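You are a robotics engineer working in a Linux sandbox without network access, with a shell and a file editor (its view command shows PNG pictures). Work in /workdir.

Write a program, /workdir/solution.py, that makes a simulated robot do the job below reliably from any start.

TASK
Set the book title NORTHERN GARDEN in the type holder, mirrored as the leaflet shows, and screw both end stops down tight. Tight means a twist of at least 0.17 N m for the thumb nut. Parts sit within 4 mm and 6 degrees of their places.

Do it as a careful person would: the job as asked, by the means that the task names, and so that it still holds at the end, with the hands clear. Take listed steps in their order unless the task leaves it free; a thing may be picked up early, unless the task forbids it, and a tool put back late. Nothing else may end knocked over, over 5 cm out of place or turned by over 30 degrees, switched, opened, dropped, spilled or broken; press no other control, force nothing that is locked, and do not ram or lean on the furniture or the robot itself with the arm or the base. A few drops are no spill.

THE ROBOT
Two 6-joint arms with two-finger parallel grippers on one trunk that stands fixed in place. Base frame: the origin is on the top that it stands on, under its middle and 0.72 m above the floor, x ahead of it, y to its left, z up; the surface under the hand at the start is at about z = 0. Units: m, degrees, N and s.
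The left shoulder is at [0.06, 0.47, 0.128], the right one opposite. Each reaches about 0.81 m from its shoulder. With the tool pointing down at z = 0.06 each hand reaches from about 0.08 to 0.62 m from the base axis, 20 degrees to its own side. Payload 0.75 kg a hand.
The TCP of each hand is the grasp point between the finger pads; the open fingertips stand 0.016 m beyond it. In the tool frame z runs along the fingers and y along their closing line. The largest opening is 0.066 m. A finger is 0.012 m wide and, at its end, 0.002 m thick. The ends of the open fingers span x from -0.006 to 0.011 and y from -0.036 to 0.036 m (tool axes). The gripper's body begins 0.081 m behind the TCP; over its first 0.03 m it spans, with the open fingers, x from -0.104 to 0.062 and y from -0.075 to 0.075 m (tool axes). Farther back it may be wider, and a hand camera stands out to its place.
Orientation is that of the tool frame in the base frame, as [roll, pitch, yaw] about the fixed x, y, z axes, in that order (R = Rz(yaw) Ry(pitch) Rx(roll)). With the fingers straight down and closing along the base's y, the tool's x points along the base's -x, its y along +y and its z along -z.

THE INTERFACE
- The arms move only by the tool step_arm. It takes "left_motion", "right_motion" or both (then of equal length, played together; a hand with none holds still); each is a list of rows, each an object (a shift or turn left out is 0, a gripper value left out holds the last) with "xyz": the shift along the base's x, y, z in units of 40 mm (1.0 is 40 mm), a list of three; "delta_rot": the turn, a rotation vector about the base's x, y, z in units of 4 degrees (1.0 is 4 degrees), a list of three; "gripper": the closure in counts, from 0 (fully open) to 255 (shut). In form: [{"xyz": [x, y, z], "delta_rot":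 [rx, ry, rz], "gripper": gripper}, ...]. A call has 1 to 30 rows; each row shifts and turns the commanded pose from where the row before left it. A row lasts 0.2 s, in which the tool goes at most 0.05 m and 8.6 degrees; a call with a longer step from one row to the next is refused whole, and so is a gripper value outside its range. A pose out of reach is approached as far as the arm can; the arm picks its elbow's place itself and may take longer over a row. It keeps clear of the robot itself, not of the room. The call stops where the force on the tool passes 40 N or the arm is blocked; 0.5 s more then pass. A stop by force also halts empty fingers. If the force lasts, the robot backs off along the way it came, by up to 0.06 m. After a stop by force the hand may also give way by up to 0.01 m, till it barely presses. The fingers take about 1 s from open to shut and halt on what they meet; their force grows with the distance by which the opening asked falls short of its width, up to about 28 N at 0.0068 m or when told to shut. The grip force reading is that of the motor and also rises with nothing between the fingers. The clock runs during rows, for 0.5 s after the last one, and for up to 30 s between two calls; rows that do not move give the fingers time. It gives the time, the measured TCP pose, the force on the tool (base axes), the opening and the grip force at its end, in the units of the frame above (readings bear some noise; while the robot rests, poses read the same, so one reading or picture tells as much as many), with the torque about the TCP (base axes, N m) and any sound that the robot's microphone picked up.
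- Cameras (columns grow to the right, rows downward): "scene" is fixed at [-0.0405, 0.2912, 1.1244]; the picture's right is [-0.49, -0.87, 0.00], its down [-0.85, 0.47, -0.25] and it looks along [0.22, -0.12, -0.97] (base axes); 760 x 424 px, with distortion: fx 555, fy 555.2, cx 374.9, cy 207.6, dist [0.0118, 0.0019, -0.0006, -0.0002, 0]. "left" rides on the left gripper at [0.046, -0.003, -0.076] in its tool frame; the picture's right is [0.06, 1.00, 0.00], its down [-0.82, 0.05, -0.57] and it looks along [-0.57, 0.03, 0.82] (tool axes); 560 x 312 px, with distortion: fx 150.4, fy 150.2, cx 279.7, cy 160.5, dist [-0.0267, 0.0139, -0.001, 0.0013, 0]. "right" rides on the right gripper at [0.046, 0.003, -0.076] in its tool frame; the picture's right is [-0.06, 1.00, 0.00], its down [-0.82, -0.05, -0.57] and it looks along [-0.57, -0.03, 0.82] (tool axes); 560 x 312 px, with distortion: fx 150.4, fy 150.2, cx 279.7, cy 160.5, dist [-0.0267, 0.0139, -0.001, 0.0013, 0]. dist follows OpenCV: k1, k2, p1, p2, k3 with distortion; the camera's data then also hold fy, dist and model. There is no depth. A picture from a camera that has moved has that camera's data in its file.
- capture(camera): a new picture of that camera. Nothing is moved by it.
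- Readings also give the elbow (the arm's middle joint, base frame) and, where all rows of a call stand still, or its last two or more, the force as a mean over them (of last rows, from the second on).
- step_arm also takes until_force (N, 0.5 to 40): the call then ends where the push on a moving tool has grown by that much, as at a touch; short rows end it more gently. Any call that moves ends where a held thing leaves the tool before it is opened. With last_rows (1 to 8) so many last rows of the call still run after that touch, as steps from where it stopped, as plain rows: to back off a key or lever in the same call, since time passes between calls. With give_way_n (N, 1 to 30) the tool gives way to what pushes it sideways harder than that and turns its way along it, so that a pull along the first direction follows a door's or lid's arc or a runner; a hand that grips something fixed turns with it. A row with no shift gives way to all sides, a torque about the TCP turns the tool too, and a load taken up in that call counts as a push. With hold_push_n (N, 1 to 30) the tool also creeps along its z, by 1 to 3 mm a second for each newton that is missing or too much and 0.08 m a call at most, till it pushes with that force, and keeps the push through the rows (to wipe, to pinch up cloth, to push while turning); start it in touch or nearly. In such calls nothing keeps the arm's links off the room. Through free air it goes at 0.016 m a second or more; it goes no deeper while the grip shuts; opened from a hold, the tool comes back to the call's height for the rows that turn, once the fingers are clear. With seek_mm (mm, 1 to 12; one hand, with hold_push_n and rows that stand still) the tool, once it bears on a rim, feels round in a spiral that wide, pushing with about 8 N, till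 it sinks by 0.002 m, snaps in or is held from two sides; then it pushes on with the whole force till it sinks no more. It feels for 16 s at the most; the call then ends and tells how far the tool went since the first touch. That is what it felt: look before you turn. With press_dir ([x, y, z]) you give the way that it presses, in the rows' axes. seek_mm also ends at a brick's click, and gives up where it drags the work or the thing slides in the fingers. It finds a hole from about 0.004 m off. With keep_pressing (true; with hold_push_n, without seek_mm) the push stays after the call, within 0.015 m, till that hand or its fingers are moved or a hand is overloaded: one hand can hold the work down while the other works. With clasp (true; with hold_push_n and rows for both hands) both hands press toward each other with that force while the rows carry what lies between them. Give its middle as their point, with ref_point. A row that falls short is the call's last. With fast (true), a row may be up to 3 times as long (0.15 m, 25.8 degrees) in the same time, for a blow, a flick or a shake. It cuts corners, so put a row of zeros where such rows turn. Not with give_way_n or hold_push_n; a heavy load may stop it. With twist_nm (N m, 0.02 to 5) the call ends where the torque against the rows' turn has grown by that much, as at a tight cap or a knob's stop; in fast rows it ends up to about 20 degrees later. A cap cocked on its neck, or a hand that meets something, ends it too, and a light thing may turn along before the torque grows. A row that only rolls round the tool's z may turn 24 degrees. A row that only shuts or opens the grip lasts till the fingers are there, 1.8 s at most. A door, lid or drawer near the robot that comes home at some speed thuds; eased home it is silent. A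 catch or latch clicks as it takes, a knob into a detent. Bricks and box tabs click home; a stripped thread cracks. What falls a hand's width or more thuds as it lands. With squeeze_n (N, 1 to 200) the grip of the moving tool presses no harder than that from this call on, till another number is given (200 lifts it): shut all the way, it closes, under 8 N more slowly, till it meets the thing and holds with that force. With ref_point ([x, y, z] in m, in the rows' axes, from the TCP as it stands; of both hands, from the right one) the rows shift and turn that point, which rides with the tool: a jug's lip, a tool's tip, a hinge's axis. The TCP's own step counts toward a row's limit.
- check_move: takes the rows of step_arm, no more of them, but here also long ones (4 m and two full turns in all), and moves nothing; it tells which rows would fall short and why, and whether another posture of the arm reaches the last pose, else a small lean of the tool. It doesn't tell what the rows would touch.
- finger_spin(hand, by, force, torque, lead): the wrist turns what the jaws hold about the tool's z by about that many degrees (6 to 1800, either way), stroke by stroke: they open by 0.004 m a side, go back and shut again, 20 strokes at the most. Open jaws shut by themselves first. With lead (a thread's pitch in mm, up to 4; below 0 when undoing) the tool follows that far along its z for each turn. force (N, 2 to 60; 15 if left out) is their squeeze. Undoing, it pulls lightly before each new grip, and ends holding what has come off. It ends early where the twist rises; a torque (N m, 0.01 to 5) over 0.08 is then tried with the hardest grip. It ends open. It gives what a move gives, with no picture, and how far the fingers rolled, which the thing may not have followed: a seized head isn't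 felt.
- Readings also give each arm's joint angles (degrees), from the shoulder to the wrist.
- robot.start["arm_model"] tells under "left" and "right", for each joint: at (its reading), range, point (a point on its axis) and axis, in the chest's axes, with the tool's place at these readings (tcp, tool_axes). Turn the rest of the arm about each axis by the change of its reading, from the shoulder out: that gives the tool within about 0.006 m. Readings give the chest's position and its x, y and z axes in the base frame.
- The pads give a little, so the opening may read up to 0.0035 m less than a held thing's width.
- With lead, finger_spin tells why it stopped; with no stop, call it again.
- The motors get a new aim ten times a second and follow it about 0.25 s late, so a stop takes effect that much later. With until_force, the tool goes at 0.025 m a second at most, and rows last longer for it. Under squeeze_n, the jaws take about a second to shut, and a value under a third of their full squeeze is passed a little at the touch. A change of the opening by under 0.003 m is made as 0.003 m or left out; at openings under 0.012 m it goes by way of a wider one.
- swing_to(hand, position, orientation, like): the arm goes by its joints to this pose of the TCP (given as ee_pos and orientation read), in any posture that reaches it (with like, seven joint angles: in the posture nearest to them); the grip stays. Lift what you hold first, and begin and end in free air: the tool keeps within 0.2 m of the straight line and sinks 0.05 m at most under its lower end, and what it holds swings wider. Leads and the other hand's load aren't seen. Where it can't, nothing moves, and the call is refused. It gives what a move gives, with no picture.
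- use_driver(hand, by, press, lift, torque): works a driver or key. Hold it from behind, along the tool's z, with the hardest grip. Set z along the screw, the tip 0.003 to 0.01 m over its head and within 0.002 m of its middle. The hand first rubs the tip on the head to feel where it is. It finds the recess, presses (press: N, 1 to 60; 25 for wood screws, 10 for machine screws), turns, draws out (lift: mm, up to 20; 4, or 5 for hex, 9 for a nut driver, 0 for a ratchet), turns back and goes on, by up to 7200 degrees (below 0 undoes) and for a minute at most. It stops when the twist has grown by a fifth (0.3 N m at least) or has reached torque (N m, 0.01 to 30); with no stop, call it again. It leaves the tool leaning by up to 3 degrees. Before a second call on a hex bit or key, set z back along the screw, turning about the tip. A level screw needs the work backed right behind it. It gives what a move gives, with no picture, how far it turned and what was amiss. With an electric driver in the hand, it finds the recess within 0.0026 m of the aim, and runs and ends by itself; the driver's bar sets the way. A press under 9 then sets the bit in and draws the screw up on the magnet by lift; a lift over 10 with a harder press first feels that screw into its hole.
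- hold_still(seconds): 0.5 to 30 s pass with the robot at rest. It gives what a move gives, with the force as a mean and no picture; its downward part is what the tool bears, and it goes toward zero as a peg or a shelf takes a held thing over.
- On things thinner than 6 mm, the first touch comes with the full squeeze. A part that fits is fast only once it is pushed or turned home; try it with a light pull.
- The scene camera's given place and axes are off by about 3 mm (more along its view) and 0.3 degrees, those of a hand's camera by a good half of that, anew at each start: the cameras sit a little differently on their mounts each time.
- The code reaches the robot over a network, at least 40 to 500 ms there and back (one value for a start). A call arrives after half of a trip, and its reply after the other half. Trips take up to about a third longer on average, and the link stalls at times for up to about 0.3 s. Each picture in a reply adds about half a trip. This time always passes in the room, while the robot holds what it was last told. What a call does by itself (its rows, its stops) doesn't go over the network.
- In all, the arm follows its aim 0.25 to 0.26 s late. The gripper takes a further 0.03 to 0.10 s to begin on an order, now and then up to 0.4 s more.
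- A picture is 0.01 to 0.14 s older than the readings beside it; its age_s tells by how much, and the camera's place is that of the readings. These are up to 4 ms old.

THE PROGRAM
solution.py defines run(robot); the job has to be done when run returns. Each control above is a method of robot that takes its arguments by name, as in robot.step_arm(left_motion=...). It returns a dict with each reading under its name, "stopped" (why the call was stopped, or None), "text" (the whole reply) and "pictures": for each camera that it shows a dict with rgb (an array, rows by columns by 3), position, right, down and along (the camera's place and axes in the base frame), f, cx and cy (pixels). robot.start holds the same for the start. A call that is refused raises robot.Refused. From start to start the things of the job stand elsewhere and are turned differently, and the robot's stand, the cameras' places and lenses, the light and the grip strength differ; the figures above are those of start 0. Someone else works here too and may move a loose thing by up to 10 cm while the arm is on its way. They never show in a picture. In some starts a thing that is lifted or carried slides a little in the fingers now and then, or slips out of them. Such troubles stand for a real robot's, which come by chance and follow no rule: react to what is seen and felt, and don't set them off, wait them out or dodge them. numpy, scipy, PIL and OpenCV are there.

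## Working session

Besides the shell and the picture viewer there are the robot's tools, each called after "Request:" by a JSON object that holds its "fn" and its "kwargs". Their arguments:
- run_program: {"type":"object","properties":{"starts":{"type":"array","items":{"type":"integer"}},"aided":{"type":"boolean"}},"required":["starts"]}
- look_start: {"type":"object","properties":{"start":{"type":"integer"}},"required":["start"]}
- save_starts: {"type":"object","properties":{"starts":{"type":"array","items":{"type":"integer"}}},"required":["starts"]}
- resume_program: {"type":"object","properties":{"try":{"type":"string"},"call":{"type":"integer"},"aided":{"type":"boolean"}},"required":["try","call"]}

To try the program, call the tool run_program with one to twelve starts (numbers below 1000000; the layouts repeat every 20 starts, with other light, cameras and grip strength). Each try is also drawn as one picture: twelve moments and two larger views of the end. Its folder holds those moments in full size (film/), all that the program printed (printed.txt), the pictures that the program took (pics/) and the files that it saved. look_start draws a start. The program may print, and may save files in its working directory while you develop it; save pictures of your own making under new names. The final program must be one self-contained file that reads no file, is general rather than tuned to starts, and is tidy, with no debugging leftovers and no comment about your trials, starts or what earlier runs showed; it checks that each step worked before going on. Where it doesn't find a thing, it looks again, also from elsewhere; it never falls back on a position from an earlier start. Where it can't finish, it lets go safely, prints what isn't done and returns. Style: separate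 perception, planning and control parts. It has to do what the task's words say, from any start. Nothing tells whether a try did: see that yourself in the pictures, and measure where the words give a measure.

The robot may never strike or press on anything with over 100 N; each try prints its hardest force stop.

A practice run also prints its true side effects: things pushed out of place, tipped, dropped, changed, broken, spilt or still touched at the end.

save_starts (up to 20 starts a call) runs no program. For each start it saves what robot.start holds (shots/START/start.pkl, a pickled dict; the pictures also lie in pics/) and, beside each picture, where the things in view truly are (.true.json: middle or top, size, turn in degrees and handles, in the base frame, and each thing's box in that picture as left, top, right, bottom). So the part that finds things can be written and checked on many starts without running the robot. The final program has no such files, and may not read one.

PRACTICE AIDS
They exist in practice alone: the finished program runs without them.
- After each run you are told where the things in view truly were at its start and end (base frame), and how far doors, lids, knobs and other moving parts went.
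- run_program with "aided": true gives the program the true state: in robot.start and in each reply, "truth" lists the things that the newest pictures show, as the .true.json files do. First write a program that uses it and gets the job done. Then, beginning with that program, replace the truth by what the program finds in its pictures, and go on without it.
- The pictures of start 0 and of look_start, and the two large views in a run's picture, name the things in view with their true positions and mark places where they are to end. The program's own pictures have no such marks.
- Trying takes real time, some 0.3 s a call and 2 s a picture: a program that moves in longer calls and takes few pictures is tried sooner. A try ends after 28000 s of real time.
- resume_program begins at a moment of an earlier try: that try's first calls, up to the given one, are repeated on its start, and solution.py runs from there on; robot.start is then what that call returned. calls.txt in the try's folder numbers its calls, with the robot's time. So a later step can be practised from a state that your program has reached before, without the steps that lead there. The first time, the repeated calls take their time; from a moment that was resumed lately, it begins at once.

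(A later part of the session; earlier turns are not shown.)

```bash
cd /workdir && cat src/e_world.py src/f_plan.py
```

```text
class Thing:
    """A part with its pose in its parent: the room (None), the holder or a hand."""

    def __init__(self, shape):
        self.shape, self.name = shape, shape.name
        self.parent, self.anchor, self.slot = None, np.eye(4), None
        self.seen, self.missed, self.sharpest = 1, 0, np.inf


class Hand:
    """What is known of one arm: its readings, and where its errors sit in the filter."""

    # Joint offsets, sag of shoulder and elbow, the foot's place, a drift, the camera's mount.
    ERRORS = np.r_[[2.0 * DEG] * 6, [1.0 * DEG] * 2, [3.0] * 3, [0.5] * 3, [0.15 * DEG] * 3, [2.0] * 3, [0.2 * DEG] * 3]
    DRIFT, MOUNT = slice(11, 17), slice(17, 23)

    def __init__(self, start, side, first):
        self.side, self.chain = side, Chain(start, side)
        self.slot = slice(first, first + len(self.ERRORS))
        self.mount = inverse(read_pose(start, side)) @ View.given_pose(start["pictures"][side])
        self.fingers = [Thing(finger_shape(sign)) for sign in (1, -1)]
        self.last_look = None
        self.note(start)

    def note(self, reply):
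        self.read = read_pose(reply, self.side)
        joints = np.radians(reply[self.side + "_joint angles"])[Chain.USED]
        exact = self.chain.solve(self.read, joints)
        self.joints = joints if exact is None else exact
        self.opening = 1000 * reply[self.side + "_grip_width"]
        self.force = np.array(reply[self.side + "_ft_force"])
        self.torque = np.array(reply[self.side + "_ft_torque"])


class World:
    """A Kalman filter over the arms' errors and the poses of all things seen so far."""

    def __init__(self, start):
        self.hands = {side: Hand(start, side, k * len(Hand.ERRORS)) for k, side in enumerate(SIDES)}
        self.state = np.zeros(2 * len(Hand.ERRORS))
        self.spread = np.diag(np.r_[Hand.ERRORS, Hand.ERRORS] ** 2)
        self.things, self.holder, self.reader = [], None, GlyphReader()

    # ------------------------------------------------------------------ poses

    def tool(self, hand, joints):
        """Where the tool truly is at these read joints, and its motion for each joint."""
        errors = self.state[hand.slot]
        joints = joints + errors[:6]
        joints[1:3] += errors[6:8] * self.levers(hand, joints)
        pose, motions = hand.chain.forward(joints)
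        shift = frame(*errors[8:11])
        return shift @ pose @ step(errors[Hand.DRIFT]), adjoint(shift) @ motions

    @staticmethod
    def levers(hand, joints):
        pose, motions = hand.chain.forward(joints)
        return (adjoint(frame(*-pose[:3, 3])) @ motions)[2, 1:3] / 400 + [1.0, 0.7]

    def located(self, item):
        """The pose of a hand or thing, and its motion about the origin for each state entry."""
        slopes = np.zeros((6, len(self.state)))
        if item is None:
            return np.eye(4), slopes
        if isinstance(item, Hand):
            pose, motions = self.tool(item, item.joints)
            slopes[:, item.slot][:, :17] = np.c_[motions, motions[:, 1:3] * self.levers(item, item.joints),
                                                 np.eye(6)[:, :3], adjoint(pose)]
            return pose, slopes
        pose, slopes = self.located(item.parent)
        return self.attached(pose @ item.anchor, slopes, item.slot)

    def attached(self, pose, slopes, slot):
        if slot is not None:
            slopes = slopes.copy()
            slopes[:, slot] += adjoint(pose)
            pose = pose @ step(self.state[slot])
        return pose, slopes

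    def camera(self, hand):
        pose, slopes = self.located(hand)
        first = hand.slot.start
        return self.attached(pose @ hand.mount, slopes, slice(first + Hand.MOUNT.start, first + Hand.MOUNT.stop))

    def pose(self, item, within=None):
        return inverse(self.located(within)[0]) @ self.located(item)[0]

    def relative(self, camera, thing):
        """A thing's pose in the camera's frame, and its motion in its own axes."""
        pose, slopes = self.located(thing)
        return inverse(camera[0]) @ pose, adjoint(inverse(pose)) @ (slopes - camera[1])

    # ------------------------------------------------------------------ bookkeeping

    def put(self, thing, parent, anchor, spread):
        """Enters a thing, or says anew where it is in its parent."""
        if thing.slot is None:
            thing.slot = slice(len(self.state), len(self.state) + 6)
            self.state, self.spread = np.pad(self.state, (0, 6)), np.pad(self.spread, (0, 6))
        if thing not in self.things:
            self.things.append(thing)
        thing.parent, thing.anchor, thing.missed = parent, anchor, 0
        self.state[thing.slot] = self.spread[thing.slot, :] = self.spread[:, thing.slot] = 0
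        self.spread[thing.slot, thing.slot] = spread
        return thing

    def turn(self, thing, angle):
        """Counts a symmetric part as turned by an angle under which it looks the same."""
        change = adjoint(frame(yaw=-angle))
        thing.anchor = thing.anchor @ frame(yaw=angle)
        self.state[thing.slot] = change @ self.state[thing.slot]
        self.spread[thing.slot, :] = change @ self.spread[thing.slot, :]
        self.spread[:, thing.slot] = self.spread[:, thing.slot] @ change.T

    def loosen(self, thing, spread):
        self.spread[thing.slot, thing.slot] += spread

    def forget(self, thing):
        keep = np.r_[:thing.slot.start, thing.slot.stop:len(self.state)]
        self.state, self.spread = self.state[keep], self.spread[np.ix_(keep, keep)]
        self.things.remove(thing)
        for other in self.things:
            if other.slot.start > thing.slot.start:
                other.slot = slice(other.slot.start - 6, other.slot.stop - 6)
        thing.slot = None

    def loose(self, name=None):
        """The parts that stand on the tray."""
        return [t for t in self.things if t.parent is None and t is not self.holder and name in (None, t.name)]

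    def held(self, hand):
        return next((t for t in self.things if t.parent is hand), None)

    def age(self, hand):
        """The arm's drift is renewed with the way it has come since it last looked."""
        if hand.last_look is not None:
            way = difference(hand.read, hand.last_look)
            kept = np.exp(-(np.linalg.norm(way[:3]) + 100 * np.linalg.norm(way[3:]) + 3) / 150)
            entries = np.arange(hand.slot.start, hand.slot.stop)[Hand.DRIFT]
            self.state[entries] *= kept
            self.spread[entries, :] *= kept
            self.spread[:, entries] *= kept
            self.spread[entries, entries] += (1 - kept ** 2) * Hand.ERRORS[Hand.DRIFT] ** 2
        hand.last_look = hand.read

    # ------------------------------------------------------------------ looking

    def observe(self, hand, picture, discover=False):
        """Takes in a picture; gives the sightings of all things that were in view."""
        exact = hand.chain.solve(View.given_pose(picture) @ inverse(hand.mount), hand.joints)
        if exact is not None:
            hand.joints, hand.read = exact, hand.chain.forward(exact)[0]
        self.age(hand)
        view = self.view = View(picture)
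        for finger, sign in zip(hand.fingers, (1, -1)):
            finger.parent, finger.anchor = hand, frame(y=sign * hand.opening / 2)
            view.block(apply(self.relative(self.camera(hand), finger)[0], finger.shape.hull))
        for thing in self.things:
            if thing.parent is None:
                self.loosen(thing, spreads(0.03, 0.03, 0, 0, 0, 0.02))
        sightings = self.match(hand, view, self.things + ([] if self.held(hand) else hand.fingers))
        self.update(hand, {t: s for t, s in sightings.items() if self.good(s)})
        again = self.match(hand, view, [t for t in self.things if not self.good(sightings.get(t))], wide=True)
        self.update(hand, {t: s for t, s in again.items() if self.good(s)})
        sightings.update(again)
        for thing, sighting in sightings.items():
            if self.good(sighting):
                thing.seen, thing.missed = thing.seen + 1, 0
            elif sighting.plain and sighting.quality < 0.75 * self.least(thing):
                thing.missed += 1
        for thing in self.loose():
            if thing.missed >= min(thing.seen, 2):
                self.forget(thing)
                discover = True
            elif thing.name in LETTERS and self.good(sightings.get(thing)):
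                self.read_again(hand, thing, sightings[thing])
        if discover:
            sightings.update(self.discover(hand, view))
        return sightings

    @staticmethod
    def least(thing):
        return {"holder": 0.42, "stop": 0.42}.get(thing.name, 0.58)

    def good(self, sighting):
        return sighting is not None and sighting.quality > self.least(sighting.shape)

    def match(self, hand, view, things, wide=False):
        camera = self.camera(hand)
        places = {t: self.relative(camera, t) for t in self.things + hand.fingers}
        sightings = {}
        for thing in things:
            relative, slopes = places[thing]
            near = [(t.shape, places[t][0]) for t in self.things if t is not thing and
                    (self.holder in (t, thing) or t.parent is hand or np.linalg.norm((places[t][0] - relative)[:3, 3]) < 75)]
            sighting = Sighting(view, thing.shape, relative, near)
            if not sighting.usable or (thing is not self.holder and sighting.share < 0.3):
                continue
            spread = slopes @ self.spread @ slopes.T + spreads(0.25, 0.25, 0.1, 0.1, 0.1, 0.2)
            if wide:
                spread += self.upset(thing)
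            sighting.search(spread)
            sighting = Sighting(view, thing.shape, sighting.relative, [
                (shape, sighting.relative @ inverse(relative) @ pose) for shape, pose in near if not wide] or near)
            if sighting.usable:
                sightings[thing] = sighting.refine(2 * spread)
        return sightings

    def upset(self, thing):
        """How far a thing may have shifted unnoticed."""
        if isinstance(thing.parent, Hand):
            return spreads(0.3, 2, 2, 6, 0.5, 0.5)
        if thing.parent is not None:
            return spreads(0.3, 1.5, 0, 0, 0, 1)
        return spreads(4, 4, 0, 0, 0, 2) if thing is self.holder else spreads(2.5, 2.5, 0, 0, 0, 5)

    def update(self, hand, sightings):
        """An iterated Kalman step; a thing that disagrees with the rest is taken to have shifted."""
        prior, doubted = self.state.copy(), set()
        while sightings:
            self.state = prior.copy()
            for _ in range(3):
                camera = self.camera(hand)
                stiffness, pull, strain = np.zeros_like(self.spread), np.zeros_like(prior), {}
                for thing, sighting in sightings.items():
                    relative, slopes = self.relative(camera, thing)
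                    own_stiffness, own_pull, cost = sighting.equations(relative)
                    stiffness += slopes.T @ own_stiffness @ slopes
                    pull += slopes.T @ own_pull
                    if thing.slot is not None and thing not in doubted:
                        own = self.spread[thing.slot, thing.slot] + spreads(*[0.15] * 6)
                        change = (self.state - prior)[thing.slot]
                        strain[thing] = cost - sighting.cost + change @ np.linalg.solve(own, change)
                posterior = np.linalg.solve(np.eye(len(prior)) + self.spread @ stiffness, self.spread)
                self.state = prior + posterior @ (pull + stiffness @ (self.state - prior))
            worst = max(strain, key=strain.get, default=None)
            if worst is None or strain[worst] < 60:
                self.spread = (posterior + posterior.T) / 2
                return
            doubted.add(worst)
            self.loosen(worst, self.upset(worst))

    def read_again(self, hand, thing, sighting):
        """Checks a letter's name whenever it is seen better than before."""
        if sighting.share > 0.9 and sighting.grain < 0.85 * thing.sharpest:
            thing.sharpest = sighting.grain
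            place = apply(self.pose(thing), (0, 0, LETTER_HEIGHT))
            name, pose, score, _ = self.reader.read(sighting.view, self.camera(hand)[0], place)
            turn = wrap(heading(pose) - heading(self.pose(thing)), np.pi if name in "HNO" else 2 * np.pi)
            if score > 0.8 and (name != thing.name or abs(turn) > 30 * DEG):
                thing.shape, thing.name = LETTERS[name], name
                self.put(thing, None, pose, spreads(1.5, 1.5, 0, 0, 0, 5))

    def discover(self, hand, view):
        camera = self.camera(hand)[0]
        finder, found = Finder(view, camera, self.reader), {}
        if self.holder is None or self.holder.missed:
            lever = adjoint(frame(DOT_X, DOT_Y))
            spread = lever @ spreads(2, 2, 2, 1, 1, 3.5) @ lever.T
            trials = [self.try_out(finder, SHAPES["holder"], pose, spread) for pose in finder.holders()]
            best = max((s for s in trials if s.quality > 0.5 and s.share > 0.25), key=lambda s: s.quality, default=None)
            if best is not None:
                self.holder = self.holder or Thing(SHAPES["holder"])
                found[self.enter(self.holder, camera @ best.relative)] = best
        known = np.zeros_like(view.blocked)
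        for thing in self.things:
            corners = apply(inverse(camera) @ self.pose(thing), thing.shape.corners)
            if corners[:, 2].max() > 25:
                cv2.fillConvexPoly(known, cv2.convexHull(np.clip(view.project(corners), -3000, 3000).astype(np.int32)), 1)
        trials = [self.try_out(finder, shape, pose, spreads(1, 1, 1, 1, 1, 3)) for shape, pose in finder.parts(known)]
        for sighting in sorted(trials, key=lambda s: -s.quality):
            shape, pose = sighting.shape, camera @ sighting.relative
            whole = sighting.share > (0.45 if shape.name == "stop" else 0.9)
            sure = sighting.quality > {"stop": 0.55, SPACER: 0.8}.get(shape.name, 0.72)
            if (sure and whole and (shape.name in LETTERS or finder.right_colour(shape, pose) > 0.75)
                    and finder.on_tray(pose) and not self.occupied(shape, pose)):
                found[self.enter(Thing(shape), pose)] = sighting
        self.update(hand, found)
        return found

    @staticmethod
    def try_out(finder, shape, pose, spread):
        sighting = Sighting(finder.view, shape, finder.back @ pose)
        for scale in (1.0, 0.3):
            if sighting.usable:
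                sighting.search(spread * scale)
                sighting = Sighting(finder.view, shape, sighting.relative)
        return sighting.refine(spread) if sighting.usable else sighting

    def enter(self, thing, pose):
        return self.put(thing, None, frame(*pose[:2, 3], TRAY, heading(pose)), spreads(30, 30, 0, 0, 0, 15))

    def occupied(self, shape, pose):
        middle = apply(pose, shape.corners.mean(axis=0))
        for thing in self.things:
            corners = thing.shape.corners
            place = apply(inverse(self.pose(thing)), middle)
            if not isinstance(thing.parent, Hand) and (np.abs(place - np.clip(place, corners.min(0), corners.max(0)))[:2] < 6).all():
                return True
        return False


# ============================================================================ planning

ROWS = {1: "NORTHERN", -1: SPACER + "GARDEN"[::-1] + SPACER}   # far and near row, each from its closed end
TRAVEL = 112.0        # height of the TCP at which a held part clears everything
GRIP_DEPTH = 8.5
STROKE = 100.0        # degrees; the fingers stay clear of the stop's upright
TWIST = 0.28          # N m as read, which holds some friction of the wrist
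ROW_NAMES = {1: "far", -1: "near"}
SYMMETRIC = "HNO" + SPACER


def viewpoints(side):
    sign = 1 if side == "left" else -1
    return [pointing_down(x, sign * y, 150) for x, y in ((350, 280), (270, 280), (190, 300), (190, 60), (270, 50), (350, 50))]


def parking(side):
    return pointing_down(250, 330 if side == "left" else -330, 200)


def slots():
    """Row, place in the row, name and distance from the closed end of each sort, in order."""
    for row, names in ROWS.items():
        ends = np.cumsum([SHAPES[name].width for name in names])
        for index, name in enumerate(names):
            yield row, index, name, ends[index] - SHAPES[name].width / 2


def seat(row, distance):
    """The pose in the holder of a sort whose middle is that far from the row's closed end."""
    return frame(row * ROW_OFFSET, row * (distance - ROW_END), ROW_FLOOR)


def stud(row, height):
    """A pose on a row's stud, turned as its end stop must be."""
    return frame(row * ROW_OFFSET, row * STUD_OFFSET, height, 0 if row > 0 else np.pi)


def grasp(shape, yaw, row):
    """The tool's pose on a part that is meant for a row."""
    if shape.name == "nut":
        return pointing_down(0, 0, NUT_HEIGHT - 8 + FINGER_TIP, yaw)
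    along, tips = (-14.0, 2.0) if shape.name == "stop" else (2.0 * row, shape.height - GRIP_DEPTH)
    return pointing_down(0, along, tips + FINGER_TIP, yaw) @ frame(-PAD_MIDDLE)


def tipped(about_x, about_y):
    return step([0, 0, 0, about_x * DEG, about_y * DEG, 0])
```

```bash
cd /workdir && cat src/g_arm.py src/h_job.py
```

```text
# ============================================================================ control


class Trouble(Exception):
    """A step did not work out."""


class Arm:
    """Moves one hand to true poses, allowing for the sag and the friction of its joints."""

    SLACK = np.radians([0.17, 1.0, 0.47, 0.13, 0.17, 0.17])
    SCATTER = np.radians([0.04, 0.15, 0.08, 0.08, 0.08, 0.05])

    def __init__(self, robot, world, side):
        self.robot, self.world, self.side = robot, world, side
        self.hand = world.hands[side]
        self.chain, self.stopped = self.hand.chain, None
        self.command = self.chain.solve(pointing_down(*self.hand.read[:3, 3] + [0, 0, 8]), self.hand.joints)

    @property
    def pose(self):
        return self.world.tool(self.hand, self.hand.joints)[0]

    def solve(self, goal, near=None):
        """Joint readings at which the tool is truly at the goal, or None if it can't get there."""
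        joints = self.chain.solve(goal, self.chain.guess(goal) if near is None else near, lambda q: self.world.tool(self.hand, q))
        margin = np.radians([2, 3, 8, 2, 2, 2])
        if joints is None or (joints < self.chain.range[:, 0] + margin).any() or (joints > self.chain.range[:, 1] - margin).any():
            return None
        return joints

    def balance(self, joints):
        """The command under which the joints would rest there without friction."""
        pose, motions = self.chain.forward(joints)
        shoulder, elbow = (adjoint(frame(*-pose[:3, 3])) @ motions)[2, 1:3] / 400
        return joints + np.radians([0, 1.45 * shoulder - 0.5 * elbow, 0.5 * elbow, 0, 0, 0])

    def note(self, reply):
        self.hand.note(reply)
        self.reply, self.stopped = reply, reply["stopped"]
        if self.stopped:
            self.command = self.hand.joints

    def send(self, commands, opening=None, **options):
        rows, last = [], self.chain.forward(self.command)[0]
        for command in commands:
            pose = self.chain.forward(command)[0]
            change, last = difference(pose, last), pose
            count = int(max(1, np.ceil(np.linalg.norm(change[:3]) / 48), np.ceil(np.linalg.norm(change[3:]) / (8.4 * DEG))))
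            rows += [{"xyz": (change[:3] / count / 40).tolist(), "delta_rot": (change[3:] / count / 4 / DEG).tolist()}
                     for _ in range(count)]
        if opening is not None:
            rows[0]["gripper"] = self.counts(opening)
        self.command = commands[-1]
        for first in range(0, len(rows), 30):
            self.note(self.robot.step_arm(**{self.side + "_motion": rows[first:first + 30]}, **options))
            if self.stopped:
                break

    def route(self, poses, speed):
        """Joint readings along straight lines through the poses, a row apart."""
        path, last = [self.hand.joints], self.pose
        for goal in poses:
            start, end = path[-1], self.solve(goal)
            if end is None:
                raise Trouble("a place is out of reach")
            way = goal[:3, 3] - last[:3, 3]
            turn = abs((end - start)[[0, 5]] @ self.chain.axes[[0, 5], 2]) + np.linalg.norm(goal[:3, 2] - last[:3, 2])
            count = int(np.ceil(max(np.linalg.norm(way) / speed, turn / min(7.5 * DEG, speed * DEG), 1)))
            for share in np.arange(1, count) / count:
                joints = start + share * (end - start)
                between = self.world.tool(self.hand, joints)[0]
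                between[:3, 3] = last[:3, 3] + share * way
                exact = self.solve(between, joints)
                path.append(joints if exact is None else exact)
            path.append(end)
            last = goal
        return path

    def follow(self, poses, speed=30.0, free=True, opening=None):
        """Goes through the poses at `speed` mm a row. Where a free move ends tells where the command lies."""
        path = self.route(poses, speed)
        senses = np.clip(np.diff(path, axis=0) / (0.03 * DEG), -1, 1)
        commands = [self.balance(joints) + sense * self.SLACK for joints, sense in zip(path, [senses[0], *senses])]
        self.send(commands + commands[-1:] * 3, opening)
        if free and not self.stopped:
            self.command = self.command - 0.8 * (path[-1] - self.hand.joints)

    def error(self, goal, tolerance):
        """The way to the goal in the tool's axes, in units of the tolerance (mm and degrees)."""
        return difference(inverse(self.pose) @ goal, np.eye(4)) / (np.array(tolerance) * [1, 1, 1, DEG, DEG, DEG])

    def settle(self, goal, tolerance, tries=6):
        """Corrects the pose in free air, with as few joints as will do."""
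        scale = np.array(tolerance) * [1, 1, 1, DEG, DEG, DEG]
        for _ in range(tries):
            error = self.error(goal, tolerance)
            if np.abs(error).max() < 1:
                return True
            start = self.hand.joints
            pose, motions = self.world.tool(self.hand, start)
            slopes = adjoint(inverse(pose)) @ motions / scale[:, None]
            options = []
            for used in itertools.product((1, 0), repeat=6):
                change = np.linalg.lstsq(slopes * used, error, rcond=None)[0] * used
                options.append((np.sum((slopes @ change - error) ** 2) + np.sum((slopes * self.SCATTER * used) ** 2), change))
            change = min(options[:-1], key=lambda option: option[0])[1]
            sense = np.sign(change)
            self.send([self.balance(start + change) + sense * self.SLACK] * 4)
            miss = start + change - self.hand.joints
            stuck = (sense != 0) & ((self.hand.joints - start) * sense < 0.25 * np.abs(change))
            self.command = self.command - np.where(stuck, sense * np.maximum(np.abs(miss), 0.3 * self.SLACK), 0.8 * miss)
        return np.abs(self.error(goal, tolerance)).max() < 1

    def travel(self, goal, opening=None):
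        """Up, across and down to the goal."""
        here = self.pose
        way = [raised(pose, TRAVEL - pose[2, 3]) for pose in (here, goal) if pose[2, 3] < TRAVEL - 4]
        self.follow(way + [goal], opening=opening)

    def grip(self, opening):
        self.send([self.command] * 3, opening)

    def roll(self, angle, rate, opening=None, sink=0.0, **options):
        """Sets the jaws, then turns the wrist clockwise by an angle at `rate` degrees a row."""
        count = int(np.ceil(abs(angle) / rate))
        axis = self.chain.forward(self.command)[0][:3, 2]
        rows = [] if opening is None else [{"gripper": self.counts(opening)}]
        rows += [{"xyz": (axis * sink / count / 40).tolist(), "delta_rot": (axis * angle / count / 4).tolist()}] * count
        turned = self.command + np.radians([0, 0, 0, 0, 0, angle])
        self.command = self.chain.solve(self.chain.forward(turned)[0] @ frame(z=sink), turned)
        self.note(self.robot.step_arm(**{self.side + "_motion": rows}, **options))

    @staticmethod
    def counts(opening):
        return int(np.clip(round(255 * (1 - opening / 66)), 0, 255))

    def look(self, discover=False):
        return self.world.observe(self.hand, self.robot.capture(camera=self.side)["pictures"][self.side], discover)


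class Delivery:
    """A held part on its way to a place in the holder. Offsets are poses relative to that place."""

    def __init__(self, arm, thing, place):
        self.arm, self.world, self.thing, self.place = arm, arm.world, thing, place

    def tool(self, offset):
        return self.world.pose(self.world.holder) @ self.place @ offset @ self.world.pose(self.arm.hand, self.thing)

    @property
    def offset(self):
        return inverse(self.place) @ self.world.pose(self.thing, self.world.holder)

    def check_grip(self):
        if self.arm.hand.opening < self.thing.shape.grip - 4:
            self.world.forget(self.thing)
            raise Trouble("a part slipped out of the fingers")

    def look(self):
        self.check_grip()
        seen = self.arm.look()
        trace("  look", *(f"{t.name[:2]}{s.quality:.2f}" for t, s in seen.items() if t in (self.thing, self.world.holder)), self.world.pose(self.thing, self.arm.hand)[:3, 3])
        if not self.world.good(seen.get(self.world.holder)):
            self.world.holder.missed = 1
            raise Trouble("the holder is not where it was")
        if not self.world.good(seen.get(self.thing)):
            raise Trouble("a part has shifted in the fingers")

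    def bring(self, offset, height):
        """Carries the part to a safe height above the offset, and looks."""
        self.arm.travel(self.tool(raised(offset, height)))
        self.look()
        self.arm.settle(self.tool(raised(offset, height - 3)), (2, 2, 6, 1, 1, 1.5))

    def aim(self, offset, tolerance):
        """Takes the part to just above the place, looks, and corrects."""
        self.arm.follow([self.tool(raised(offset, 1.5))], speed=6)
        self.look()
        self.arm.settle(self.tool(offset), tolerance, tries=8)
        self.report("aimed")

    def push(self, *offsets, speed=2.0):
        """Moves through the offsets as far as the holder allows; gives the height reached."""
        self.arm.follow([self.tool(offset) for offset in offsets], speed, free=False)
        self.check_grip()
        self.world.loosen(self.world.holder, spreads(0.5, 0.5, 0, 0, 0, 0.25))
        self.world.loosen(self.thing, spreads(0.1, 0.3, 0.3, 1, 0.3, 0.3))
        self.report("pushed")
        return self.offset[2, 3]

    def lift(self, height):
        self.arm.follow([raised(self.arm.pose, height - self.offset[2, 3])], speed=5)

    def release(self, anchor, spread):
        self.arm.follow([raised(self.arm.pose, 0.3)], free=False, opening=self.thing.shape.grip + 10)
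        self.world.put(self.thing, self.world.holder, anchor, spread)

    def report(self, tag):
        trace(" ", tag, difference(self.offset, np.eye(4)) / [1, 1, 1, DEG, DEG, DEG], self.arm.hand.force, self.arm.stopped)


class Job:
    """The steps of the job, each checked before the next one."""

    def __init__(self, robot):
        self.world = World(robot.start)
        self.arms = {side: Arm(robot, self.world, side) for side in SIDES}
        self.active, self.placed, self.done = None, {}, set()

    def use(self, arm):
        """Makes room for an arm."""
        for other in self.arms.values():
            if other is not arm and self.active in (None, other):
                other.travel(parking(other.side))
        self.active = arm
        return arm

    # ------------------------------------------------------------------ finding

    def survey(self, until=lambda: False):
        for side in sorted(SIDES, key=lambda side: self.arms[side] is not self.active):
            arm = self.use(self.arms[side])
            for pose in viewpoints(side):
                arm.travel(pose, opening=None if self.world.held(arm.hand) else 66)
                arm.look(discover=True)
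                if until():
                    return

    def find_holder(self):
        def found():
            return self.world.holder is not None and not self.world.holder.missed

        if not found():
            self.survey(found)
        if not found():
            raise Trouble("the holder is not to be seen")

    def choose(self, name, place, row):
        """The part, arm and grasp that serve best to bring a part of that name to a place in the holder."""
        world, options = self.world, []
        goal = world.pose(world.holder) @ place
        for thing in world.loose(name):
            turn = wrap(heading(goal) - heading(world.pose(thing)))
            if name == "nut" or (name in SYMMETRIC and abs(turn) > 90 * DEG):
                world.turn(thing, turn if name == "nut" else np.pi)
            for arm, yaw in itertools.product(self.arms.values(), (90 * DEG, -90 * DEG)):
                hold = grasp(thing.shape, yaw, row)
                poses = [pose @ hold for pose in (world.pose(thing), goal)]
                joints = [arm.solve(raised(pose, height)) for pose in poses for height in (0, TRAVEL - pose[2, 3])]
                if all(q is not None for q in joints):
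                    reach = sum(np.linalg.norm(pose[:2, 3] - arm.chain.shoulder[:2]) for pose in poses)
                    cost = reach + 100 * abs(joints[2][5]) + 60 * (arm is not self.active)
                    options.append((cost, thing, arm, hold))
        return min(options, key=lambda option: option[0])[1:] if options else None

    # ------------------------------------------------------------------ taking

    def fetch(self, name, place, row):
        """Gives the delivery of a part of that name, which a hand then holds."""
        self.find_holder()
        for arm in self.arms.values():
            if self.world.held(arm.hand):
                return Delivery(self.use(arm), self.world.held(arm.hand), place)
        if not self.choose(name, place, row):
            self.survey(lambda: self.choose(name, place, row))
        choice = self.choose(name, place, row)
        if not choice:
            raise Trouble("the part is not to be found")
        thing, arm, hold = choice
        trace("---", name, arm.side, self.world.pose(thing)[:2, 3])
        self.pick(self.use(arm), thing, hold)
        return Delivery(arm, thing, place)

    def pick(self, arm, thing, hold):
        world = self.world
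        depth = thing.shape.height + FINGER_TIP - hold[2, 3]

        def look():
            name = thing.name
            if not world.good(arm.look(discover=True).get(thing)) or thing.name != name:
                if thing.name == name and thing.slot is not None:
                    world.forget(thing)
                raise Trouble("a part is not where it was")

        arm.travel(raised(world.pose(thing) @ hold, depth + 14), opening=thing.shape.grip + 16)
        look()
        if np.abs(arm.error(raised(world.pose(thing) @ hold, depth + 12), (2, 2, 7, 1, 1, 2))).max() > 1:
            arm.settle(raised(world.pose(thing) @ hold, depth + 9), (2, 2, 7, 1, 1, 2))
            look()
        arm.follow([world.pose(thing) @ hold], speed=6)
        arm.settle(world.pose(thing) @ hold, (1.0, 2, 1.2, 1, 1, 2), tries=3)
        trace("  grasp", arm.error(world.pose(thing) @ hold, [1] * 6))
        arm.grip(0)
        if abs(arm.hand.opening + 1 - thing.shape.grip) > 2:
            trace("width", arm.hand.opening)
            arm.grip(thing.shape.grip + 16)
            world.forget(thing)
            raise Trouble("the fingers did not get the part")
        world.put(thing, arm.hand, world.pose(thing, arm.hand), spreads(1.5, 0.7, 0.7, 1.5, 1, 2))

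    # ------------------------------------------------------------------ the steps

    def set_sort(self, row, index, name, distance):
        """Tips a sort into its row, lets the wall guide it, and slides it against the one before."""
        delivery = self.fetch(name, seat(row, distance), row)
        before = self.placed.get((row, index - 1))

        def at(across, gap, height, tilt=0):
            return frame(across, row * gap, height) @ tipped(0, -tilt)

        def clearance():
            return 3.5 + (row * (self.world.pose(before, self.world.holder)[1, 3] - before.anchor[1, 3]) if before else 0)

        delivery.bring(at(2.5, clearance(), 14, 8), 20)
        for side in (1, -1, 1, -1):
            delivery.aim(at(2.5 * side, clearance(), 14, 8 * side), (1.3, 1.2, 2, 1, 1, 0.8))
            gap = clearance() - 0.5
            if delivery.push(at(2.5 * side, gap, 5.5, 8 * side), at(-1.7 * side, gap, 4, 6 * side), at(-0.7 * side, gap, 1)) < 6:
                break
            delivery.lift(14)
        else:
            raise Trouble("a sort does not go into its row")
        delivery.look()
        for extra in (0, 1, 2):
            if delivery.push(at(0, -1.5 - extra, 1), at(0, -1.5 - extra, -1.5 - extra)) < 2.2 and row * delivery.offset[1, 3] < 1.2:
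                break
        delivery.release(delivery.place, spreads(0.4, 1.0, 0, 0, 0, 1))
        self.placed[row, index] = delivery.thing
        self.inspect(delivery, 25)

    def inspect(self, delivery, height):
        arm = delivery.arm
        arm.follow([raised(arm.pose, height)], speed=8)
        seen = arm.look()
        delivery.report("left")
        trace("  quality", seen[delivery.thing].quality if delivery.thing in seen else None, self.world.pose(self.world.holder)[:2, 3], heading(self.world.pose(self.world.holder)) / DEG)

    def fit_stop(self, row):
        """Drops a stop over its stud with the nose raised, then levels it against the row."""
        delivery = self.fetch("stop", stud(row, BASE_TOP), row)
        top = STUD_TOP - BASE_TOP

        def at(back, height, tilt=0, yaw=0):
            return frame(0, back, height, yaw * DEG) @ tipped(-tilt, 0)

        delivery.bring(at(0, top + 3, 4), 17)
        for back in (0.3, 0.3, 1, -0.5, 0.5):
            delivery.aim(at(back, top + 3, 4), (0.6, 0.5, 1.5, 1, 1, 0.5))
            if delivery.push(at(back, top - 4, 4)) < top - 2.2 or delivery.push(at(1, top - 6, 4)) < top - 3:
                break
            delivery.lift(top + 3)
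        else:
            raise Trouble("a stop does not go over its stud")
        delivery.look()
        for yaw in (0, 2, -2, 0):
            if delivery.push(at(1, min(delivery.offset[2, 3], top - 8), 3, yaw), at(1, 3, 1, -yaw)) < 6.5:
                break
        else:
            raise Trouble("a stop's nose does not go into the row")
        delivery.look()
        for extra in (0, 1.5):
            if delivery.push(at(0, 1), at(0, -1.5 - extra)) < 2:
                break
        delivery.release(delivery.place, spreads(0.6, 0.6, 0.3, 0, 0, 1.5))
        self.placed[row, "stop"] = delivery.thing
        self.inspect(delivery, 35)

    def start_nut(self, row):
        """Sets a nut on the thread of its stud and gives it its first turn."""
        delivery = self.fetch("nut", frame(*stud(row, THREAD_TOP)[:3, 3]), row)
        top = STUD_TOP - THREAD_TOP
        delivery.bring(frame(z=top + 2), 20)
        for x, y in ((0, 0), (0, 0), (0, 0.6), (0, -0.6), (0.6, 0), (-0.6, 0), (0, 0)):
            delivery.aim(frame(x, y, top + 2), (0.4, 0.4, 1.0, 1, 1, 4))
            delivery.push(frame(x, y, top - 2.5), speed=1)
            if delivery.push(frame(x, y, max(delivery.offset[2, 3] - 4.5, -1.5)), speed=1) < 2:
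                break
            delivery.lift(top + 2)
        else:
            raise Trouble("a nut does not go onto its stud")
        delivery.arm.roll(STROKE / 2, 8, twist_nm=0.15)
        delivery.release(delivery.place, spreads(0.3, 0.3, 2, 0, 0, 0))
        self.placed[row, "nut"] = delivery.thing

    def tighten(self, row):
        """Runs a nut down stroke by stroke, then turns it on until the twist is enough."""
        world, arm, nut = self.world, self.active, self.placed[row, "nut"]
        across = min((90 * DEG, -90 * DEG), key=lambda yaw: abs(wrap(heading(world.pose(arm.hand, world.holder) @ DOWN) - yaw)))
        seated = BASE_TOP + STOP_PLATE
        for stroke in range(60):
            turn = wrap(heading(world.pose(arm.hand, world.holder) @ DOWN) - across) / DEG - STROKE / 2
            arm.roll(turn, 22, opening=nut.shape.grip + 7)
            if stroke % 3 == 0:
                world.loosen(nut, spreads(0, 0, 0.8, 0, 0, 0))
                world.loosen(world.holder, spreads(1, 1, 0, 0, 0, 0.6))
                seen = arm.look()
                trace("  nut", world.pose(nut, world.holder)[:3, 3], seen[nut].quality if nut in seen else None, seen[world.holder].quality if world.holder in seen else None, world.pose(world.holder)[:2, 3])
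                height = world.pose(nut, world.holder)[2, 3]
            goal = world.pose(world.holder) @ frame(*stud(row, max(height, seated))[:3, 3]) @ grasp(nut.shape, across + STROKE / 2 * DEG, row)
            arm.settle(goal, (1, 1, 1.3, 1, 1, 6), tries=4)
            arm.roll(STROKE, 8, opening=0, sink=0.5, twist_nm=0.15)
            trace("   ", stroke, arm.error(goal, [1] * 6)[:5], arm.hand.force, arm.hand.torque[2], arm.hand.opening, arm.stopped and arm.stopped[30:70])
            height -= PITCH * STROKE / 360
            if arm.stopped and self.snug(arm) and height < seated + 1.5:
                arm.grip(nut.shape.grip + 7)
                arm.follow([raised(arm.pose, 35)], speed=8)
                return
        raise Trouble("a nut does not get tight")

    @staticmethod
    def snug(arm):
        """Turns on in small steps; tells whether the twist got to its mark."""
        for _ in range(12):
            arm.roll(3, 3)
            twist = [arm.hand.torque[2]]
            if twist[0] > TWIST - 0.05:
                for _ in range(2):
                    arm.send([arm.command])
                    twist.append(arm.hand.torque[2])
            trace("    twist", *twist)
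            if np.mean(twist) > TWIST:
                return True
        return False

    def steps(self):
        for row, index, name, distance in slots():
            yield f"sort {index + 1} of the {ROW_NAMES[row]} row", self.set_sort, (row, index, name, distance)
        for row in ROWS:
            yield f"the {ROW_NAMES[row]} row's end stop", self.fit_stop, (row,)
        for row in ROWS:
            yield f"setting on the {ROW_NAMES[row]} row's nut", self.start_nut, (row,)
            yield f"tightening the {ROW_NAMES[row]} row's nut", self.tighten, (row,)

    def run(self):
        if self.world.holder is None:
            self.survey()
        for title, action, arguments in self.steps():
            for attempt in range(4):
                if title not in self.done:
                    checkpoint(self)
                    try:
                        action(*arguments)
                        self.done.add(title)
                    except Trouble as trouble:
                        trace("TROUBLE", title, trouble)
                        print("TROUBLE", title, trouble)
            if title not in self.done:
                print("Not done:", title)
                break
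        for arm in self.arms.values():
            arm.travel(parking(arm.side))


def run(robot):
    Job(robot).run()
```

```bash
cd /workdir && cat mk.py wrap.py ov.py sv.py dv.py ed.py m1.py; ls runs | tail -30; du -sh runs; df -h . | tail -1
```

```text
# mk.py [stop=N] [resume=RUN:CALL] [main=file]
import sys,pickle,base64
from dv import source
o=dict(a.split('=') for a in sys.argv[1:]); res=None
if 'resume' in o:
    run,n=o['resume'].split(':'); ck=dict(pickle.load(open(f'/workdir/runs/{run}/log.pkl','rb'))['ck']); res=(int(n),base64.b64encode(ck[int(n)]).decode())
s=source()+f"\n_STOP={o.get('stop')}\n_RESUME={res!r}\n"+open('/workdir/wrap.py').read()+(open(o['main']).read() if 'main' in o else '')
compile(s,'s','exec'); open('/workdir/solution.py','w').write(s)

# ---- development wrapper
import pickle as _pk, base64 as _b64, zlib as _zl, time as _tm, traceback as _tb
np.set_printoptions(precision=1, suppress=True, linewidth=200)
_LOG = []; _N = [0]; _CK = []; _TR = []
def trace(*a):
    s = ' '.join(f'{x:.2f}' if isinstance(x, float) else str(x) for x in a if x is not None)
    _TR.append(f'[{_N[0]}] ' + s)
class _P(_pk.Pickler):
    def persistent_id(s, o):
        if isinstance(o, Shape): return ('shape', o.name, float(o.points[0, 1]))
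        if isinstance(o, (GlyphReader, View, _Rec, Sighting)): return (type(o).__name__,)
    def reducer_override(s, o): return NotImplemented
def _dump(o):
    import io; f = io.BytesIO(); _walk = _flat(o); _pk.dump(_walk, f); return _zl.compress(f.getvalue(), 1)
def _flat(o, memo=None):
    memo = {} if memo is None else memo
    if isinstance(o, Shape): return ('#shape', o.name, float(o.points[0, 1]))
    if isinstance(o, (GlyphReader, View, _Rec, Sighting)): return ('#' + type(o).__name__,)
    if type(o).__name__ in ('Job', 'Arm', 'World', 'Hand', 'Thing', 'Chain'):
        if id(o) in memo: return ('#ref', memo[id(o)])
        k = memo[id(o)] = len(memo); return ('#obj', k, type(o).__name__, {a: _flat(v, memo) for a, v in vars(o).items() if a != 'reply'})
    if isinstance(o, dict): return ('#dict', [(_flat(k, memo), _flat(v, memo)) for k, v in o.items()])
    if isinstance(o, (list, tuple, set)): return ('#' + type(o).__name__, [_flat(v, memo) for v in o])
    return o
_RD = []
def _unflat(o, robot, memo):
    if not isinstance(o, tuple): return o
    u = lambda v: _unflat(v, robot, memo)
    if o[0] == '#shape': return finger_shape(int(np.sign(o[2]))) if o[1] == 'finger' else SHAPES[o[1]]
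    if o[0] == '#GlyphReader':
        if not _RD: _RD.append(GlyphReader())
        return _RD[0]
    if o[0] == '#_Rec': return robot
    if o[0] == '#ref': return memo[o[1]]
    if o[0] == '#obj':
        x = memo[o[1]] = object.__new__(globals()[o[2]])
        for a, v in o[3].items(): setattr(x, a, u(v))
        return x
    if o[0] == '#dict': return {u(k): u(v) for k, v in o[1]}
    if o[0] in ('#list', '#tuple', '#set'): return {'#list': list, '#tuple': tuple, '#set': set}[o[0]](u(v) for v in o[1])
def _load(b, robot=None): return _unflat(_pk.loads(_zl.decompress(b)), robot, {})
def checkpoint(job):
    _CK.append((_N[0], _dump(job))); trace('checkpoint', _LOG[-1]['r'].get('time') if _LOG else 0)
    if _STOP is not None and len(_CK) > _STOP: raise SystemExit
class _Rec:
    def __init__(s, robot): s._r = robot; s.start = robot.start; s.Refused = robot.Refused
    def __getattr__(s, name):
        f = getattr(s._r, name)
        def call(**kw):
            r = f(**kw); _N[0] += 1; q = dict(r)
            q['pictures'] = {c: {k: v for k, v in p.items() if k != 'rgb'} for c, p in r.get('pictures', {}).items()}
            _LOG.append(dict(n=_N[0], name=name, kw=kw, r=q)); return r
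        return call
_observe = World.observe
def _obs(s, hand, picture, *a, **k):
    if _LOG: _LOG[-1]['world'] = _dump(s); _LOG[-1]['args'] = (a, k)
    return _observe(s, hand, picture, *a, **k)
World.observe = _obs
_run = run
def run(robot):
    rec = _Rec(robot)
    try:
        if _RESUME:
            _N[0] = _RESUME[0]; job = _load(_b64.b64decode(_RESUME[1]), rec)
        else: job = Job(rec)
        (_main(job, rec) if '_main' in globals() else job.run())
    except SystemExit: pass
    except Exception: trace(_tb.format_exc()); print(_tb.format_exc()[-600:])
    finally:
        _pk.dump(dict(log=_LOG, ck=_CK, start={k: v for k, v in robot.start.items() if k != 'pictures'}), open('log.pkl', 'wb')); open('trace.txt', 'w').write('\n'.join(_TR) + '\n')
# ov.py RUN n n ... [k=2.5] [raw=1] [crop=x0,x1,y0,y1] [cols=2]
from dv import *
S=devmod(); o=dict(a.split('=') for a in sys.argv[2:] if '=' in a); k=float(o.get('k',2.5)); ims=[]; run=sys.argv[1]; L=runlog(run)
x0,x1,y0,y1=map(int,o.get('crop','130,430,0,190').split(','))
for a in sys.argv[2:]:
    if '=' in a: continue
    if ':' in a: run,a=a.split(':'); L=runlog(run)
    W,side,p,e=shot(S,run,int(a),L)
    if 'raw' in o or W is None: im=up((255*(p['rgb']/255.)**.7).astype('u1'),k)
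    else:
        hand=W.hands[side]; s=W.observe(hand,p,*e['args'][0],**e['args'][1]); im=draw(S,W,hand,s,k,312)
        print(a,' '.join(f"{t.name[:2]}{'' if W.good(x) else '!'}{int(x.quality*100)}" for t,x in s.items()))
    im=np.ascontiguousarray(im[int(y0*k):int(y1*k),int(x0*k):int(x1*k)]); cv2.putText(im,a,(5,20),0,.7,(255,0,0),2); ims.append(im)
save('a',grid(ims,int(o.get('cols',2))))
# replay surveys: sv.py [-v] [n=26] RUN...
from dv import *
from geo import LET
S=devmod(); S.World.observe=S._observe
TR={**{k.replace('_',' '):v for k,v in LET.items()},'holder':[(220,15)],'stop':[(328,110),(328,40)],'nut':[(328,-40),(328,-95)]}
def start_of(run,L):
    st=dict(L['start']); st['pictures']={}
    for c in('left','right'):
        j=json.load(open(f'/workdir/runs/{run}/pics/000_{c}.json')); st['pictures'][c]=j
    return st
import json
def pictures(run,most=12):
    L=runlog(run); st=start_of(run,L); out=[]; last=None
    for e in L['log']:
        if e['name']=='capture':
            _,side,p,_=shot(S,run,e['n'],L); out.append((e['n'],side,p,last[side]))
            if len(out)>=most: break
        else: last={**(last or {}),**{s:e['r'] for s in S.SIDES}}
    return st,out
def judge(W):
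    P=[];Q=[];ya=[];miss=[];used=set()
    for n,ps in TR.items():
        for q in ps:
            c=[t for t in W.things if t.name==n and np.linalg.norm(W.pose(t)[:2,3]-q)<22]
            if c: P.append(W.pose(c[0])[:2,3]);Q.append(q);ya.append(0 if n=='nut' else np.degrees(S.wrap(S.heading(W.pose(c[0])),np.pi)));used.add(c[0])
            else: miss.append((n,q))
    P,Q=np.array(P)@[1,1j],np.array(Q)@[1,1j]; c=np.polyfit(Q,P,1); e=abs(np.polyval(c,Q)-P); ya=np.array(ya)-np.degrees(np.angle(c[0]))
    return f"scale {abs(c[0]):.3f} err {e.max():.1f} yaw {abs(ya).max():.1f} missing {miss} extra {[(t.name,W.pose(t)[:2,3].round()) for t in W.things if t not in used]}"
def one(run,v=False,show=()):
    st,P=pictures(run); W=S.World(st); o=''; ims=[]; t0=time.time()
    for n,side,p,r in P:
        hand=W.hands[side]; hand.note(r); old=set(W.things); s=W.observe(hand,p,discover=True)
        if v: o+=f"{n} {side[0]} "+' '.join(f"{'+' if t not in old else ''}{t.name[:2].replace(' ','_')}{'' if W.good(x) else '!'}{int(x.quality*100)}" for t,x in s.items() if t.name!='finger')+'\n'
        if n in show: ims.append(draw(S,W,hand,s,2))
    if ims: save('a',grid(ims,1 if len(ims)<3 else 2))
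    return o+f'{run} {time.time()-t0:.0f}s '+judge(W)
if __name__=='__main__':
    runs=[r.split('/')[-1] for a in sys.argv[1:] if not a.startswith('-') and not a.isdigit() for r in sorted(glob.glob('/workdir/runs/'+a))]
    if len(runs)>1:
        import multiprocessing as mp
        with mp.Pool(2) as p:
            for o in p.imap(one,runs): print(o,flush=True)
    else: print(one(runs[0],True,[int(a) for a in sys.argv[1:] if a.isdigit()]))
import sys,glob,time,types,pickle
import numpy as np, cv2
from tl import load,save,up,grid,caps
np.set_printoptions(precision=2,suppress=True,linewidth=190)
def source(last='z'): return ''.join(open(f).read() for f in sorted(glob.glob('/workdir/src/?_*.py')) if f.split('/')[-1][0]<=last)
def module(last='z'):
    open('/tmp/sol_dev.py','w').write(source(last)); m=types.ModuleType('sol'); sys.modules['sol']=m; exec(compile(source(last),'/tmp/sol_dev.py','exec'),m.__dict__); return m
def draw(S,W,hand,sight,k=2.5,rows=190):
    im=up((255*(W.view.rgb/255.)**.7).astype('u1'),k); cam=W.camera(hand)
    for t,s in sight.items():
        if t.slot is None and t.name!='finger': rel=s.relative
        else: rel=W.relative(cam,t)[0]
        px=W.view.project(S.apply(rel,s.points))
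        for u,f in zip(px,getattr(s,'fits',np.zeros(len(px)))): cv2.circle(im,tuple(int(round(v*4)) for v in (u+.5)*k-.5),3,(0,255,255) if f>.5 and W.good(s) else (255,0,0),-1,cv2.LINE_AA,2)
        if len(px): cv2.putText(im,f'{t.name[:2]}{s.quality:.2f}',tuple(int(v) for v in px.max(0)*k),0,.4,(255,255,0) if W.good(s) else (255,0,255))
    return im[:int(rows*k)]
def show(S,W):
    print('; '.join(f"{t.name}({p[0,3]:.1f},{p[1,3]:.1f},{np.degrees(S.heading(p)):.1f})x{t.seen}" for t in sorted(W.things,key=lambda t:t.name) for p in [W.pose(t)]))
def devmod():
    m=types.ModuleType('sol'); sys.modules['sol']=m; s=source()+"\n_STOP=None\n_RESUME=None\n"+open('/workdir/wrap.py').read(); open('/tmp/sol_dev.py','w').write(s)
    exec(compile(s,'/tmp/sol_dev.py','exec'),m.__dict__); np.set_printoptions(precision=2); return m
def runlog(run): return pickle.load(open(glob.glob(f'/workdir/runs/{run}/log.pkl')[0],'rb'))
def shot(S,run,n,L=None):
    e=[e for e in (L or runlog(run))['log'] if e['n']==n][0]; side=e['kw']['camera']; p=dict(e['r']['pictures'][side])
    later=sum(x['name']=='capture' and x['n']>=n for x in (L or runlog(run))['log'])
    f=sorted(glob.glob(f'/workdir/runs/{run}/pics/*.png'),key=lambda f:int(f.split('/')[-1].split('_')[0]))[-later]; assert side in f
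    p['rgb']=cv2.imread(f)[...,::-1].copy()
    W=S._load(e['world']) if 'world' in e else None
    return W,side,p,e
def sub(f,a,b):
    f='/workdir/src/'+f; s=open(f).read(); assert s.count(a)==1,(f,a,s.count(a)); open(f,'w').write(s.replace(a,b))
def between(f,a,b,new):
    f='/workdir/src/'+f; s=open(f).read(); assert s.count(a)==1,(a,s.count(a)); i=s.index(a); j=s.index(b,i+len(a)) if b else len(s); open(f,'w').write(s[:i]+new+s[j:])
def _main(job,robot):
    job.survey(); checkpoint(job)
    for row in (1,-1): job.fit_stop(row); checkpoint(job)
    arm,thing,tool,report=job.start_nut(-1); checkpoint(job)
    arm.follow([tool(-7)], speed=1, free=False); report('deeper'); arm.look(); report('seen'); checkpoint(job)
003_start0
004_start0
005_start0
005_start3
006_start0
007_start1
008_start1
009_start1
010_start1
011_start13
011_start18
011_start19
011_start2
011_start8
012_start1
012_start2
013_start1
013_start2
013_start3
014_start2
015_start2
016_start2
017_start0
017_start1
017_start13
017_start4
017_start5
017_start6
017_start7
017_start8
881M	runs
/dev/vda        252G  2.9G   79G   4% /
```

```bash
cd /workdir && export OMP_NUM_THREADS=1 OPENBLAS_NUM_THREADS=1; tail -60 runs/017_start0/trace.txt; cat src/b_glyphs.py | cut -c1-200 | head -12
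```

```text
[353]   look ho0.77 G0.94 [ 2.7  0.2 31.1]
[356]   look ho0.77 G0.94 [ 2.8  0.3 31.2]
[357]   aimed [ 2.2 -4.2 14.8  0.2 -7.9  0. ] [1.8 3.9 0.7]
[358]   pushed [-1.5 -4.   3.4  0.2  0.   0.1] [-1.9 -6.3 -0.7]
[359]   look ho0.73 G0.94 [ 2.9  0.3 30.8]
[360]   pushed [-1.4 -0.1  0.8  0.2  0.   0.1] [ 0.  -1.5  9.3]
[363]   left [-0.2  0.6 -0.  -0.  -0.  -0.6] [ 0.   0.  -3.1]
[363]   quality 0.93 [224.9  14.4] -0.21
[363] checkpoint
[363] ---   left [244.9 198.4]
[369]   grasp [-0.8 -0.4 -0.4 -0.1 -0.1  0.1]
[372]   look ho0.92  0.78 [ 3.6 -0.  27.2]
[380]   look ho0.92  0.69 [ 3.4  0.1 27.4]
[388]   aimed [ 6.7 10.7 56.3 -2.6 -7.  -0.6] [-1.7  2.7 -0.7]
[390]   pushed [ 6.7  7.9 40.4 -1.9  0.6 -0.3] [-2.5  8.4 -2.4]
[393]   look ho0.83  0.91 [ 3.3  0.1 27.8]
[395]   aimed [-1.7 -3.8 15.4 -0.2  7.9 -0.1] [-0.8  1.7  0.7]
[396]   pushed [-0.3 -1.9  3.4 -0.3  0.2 -0.1] [ 2.4 -7.8  0.8]
[397]   look ho0.84  0.98 [ 3.1  0.  28.1]
[398]   pushed [-0.6  0.2 -1.1 -0.2  0.1  0.1] [ 2.1 -8.4 10.9]
[401]   left [-0.2  0.5  0.   0.  -0.  -0.7] [ 2.6 -5.6 -1.1]
[401]   quality 0.86 [224.7  14.2] -0.10
[401] checkpoint
[401] --- stop left [332.9 109. ]
[405]   grasp [-0.3  0.5 -0.4  0.1  0.3 -0.1]
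[408]   look ho0.74 st0.82 [18.6  0.2 17.6]
[411]   look ho0.72 st0.87 [18.6  0.3 17.6]
[412]   aimed [-0.4  0.  22.8 -4.  -0.2  0.2] [-1.3  2.6  0.9]
[413]   pushed [-0.2 -0.3 17.  -4.1 -0.  -0.3] [-0.2 -0.6  2. ]
[414]   look ho0.59 st0.87 [18.7  0.2 17.4]
[415]   pushed [ 0.4 -0.7  4.2 -1.3 -0.4 -0.4] [-1.1  4.2 -0.5]
[416]   look ho0.60 st0.75 [18.7  0.3 17.5]
[417]   pushed [-0.1 -0.5 -0.2 -0.3 -0.  -0.1] [ 1.3 -0.2  2.9]
[420]   left [-0.7  0.2 -0.5  0.  -0.   0.1] [-0.2  0.  -3.2]
[420]   quality 0.75 [226.2  14.3] 0.16
[420] checkpoint
[420] --- stop right [333.1  39.4]
[427]   grasp [-0.7  0.9 -1.   0.1 -0.6  0. ]
[431]   look ho0.87 st0.78 [15.4 -0.1 16.5]
[434]   look ho0.80 st0.80 [15.3 -0.1 16.5]
[436]   aimed [ 0.1  0.4 23.2 -3.8  0.2 -0.3] [-2.2 -4.5  0.1]
[437]   pushed [-1.1 -0.2 19.2 -4.1  0.  -0.3] [1.  1.6 9.4]
[438]   pushed [-1.2 -0.3 18.5 -4.3  0.1  0.1] [ 0.5  1.6 10.7]
[441]   look ho0.82 st0.81 [15.5  0.1 15.9]
[444]   aimed [ 0.1  0.5 24.5 -4.1  0.2 -0.1] [ 0.4  1.5 -0.8]
[445]   pushed [ 0.5  0.3 17.1 -3.9 -0.2  0. ] [0.2 0.4 1.8]
[446]   look ho0.83 st0.87 [15.5  0.1 15.9]
[447]   pushed [ 1.4 -0.8  4.  -1.1 -0.2  0.2] [-1.  -1.6  0.3]
[448]   look ho0.86 st0.71 [15.5 -0.  15.7]
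[449]   pushed [ 1.1 -0.5  0.3 -0.2 -0.2  0.4] [ 0.  -1.4  6.4]
[452]   left [-0.3 -0.5 -0.4 -0.   0.   0.2] [ 0.1  0.7 -4.1]
[452]   quality 0.68 [225.9  14.1] 0.08
[452] checkpoint
[477] TROUBLE setting on the far row's nut the part is not to be found
[477] checkpoint
[502] TROUBLE setting on the far row's nut the part is not to be found
[502] checkpoint
[527] TROUBLE setting on the far row's nut the part is not to be found
[527] checkpoint
[552] TROUBLE setting on the far row's nut the part is not to be found

# ========================================================================== perception

# For each letter: the width of its body, and the outline of its mirrored face in tenths
# of a mm (x toward the letter's top, y along its row).
GLYPHS = {
    "A": (18.6, "83 -6 81 16 69 30 24 44 -72 80 -85 76 -88 60 -83 49 -50 31 -44 10 -44 -11 -49 -23 -76 -34 -86 "
                "-45 -88 -62 -81 -72 -69 -73 65 -26 80 -15 | 18 -7 -3 -11 -12 -4 -13 11 -7 18 2 19 20 11 26 1"),
    "B": (16.8, "85 -35 83 19 75 43 64 56 51 61 32 61 4 48 -17 66 -38 70 -63 63 -76 51 -83 33 -86 11 -86 -59 -81 "
                "-69 -50 -72 69 -71 81 -65 | -44 -33 -54 -27 -56 10 -51 23 -43 31 -27 31 -16 21 -13 -22 -19 -31 | "
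                "26 -33 19 -28 17 -21 18 9 23 18 32 23 45 21 54 3 54 -24 43 -33"),
    "C": (17.7, "82 19 76 40 65 56 43 68 33 62 29 46 49 23 53 11 53 -2 49 -16 33 -31 4 -36 -21 -34 -36 -28 -51 "
```

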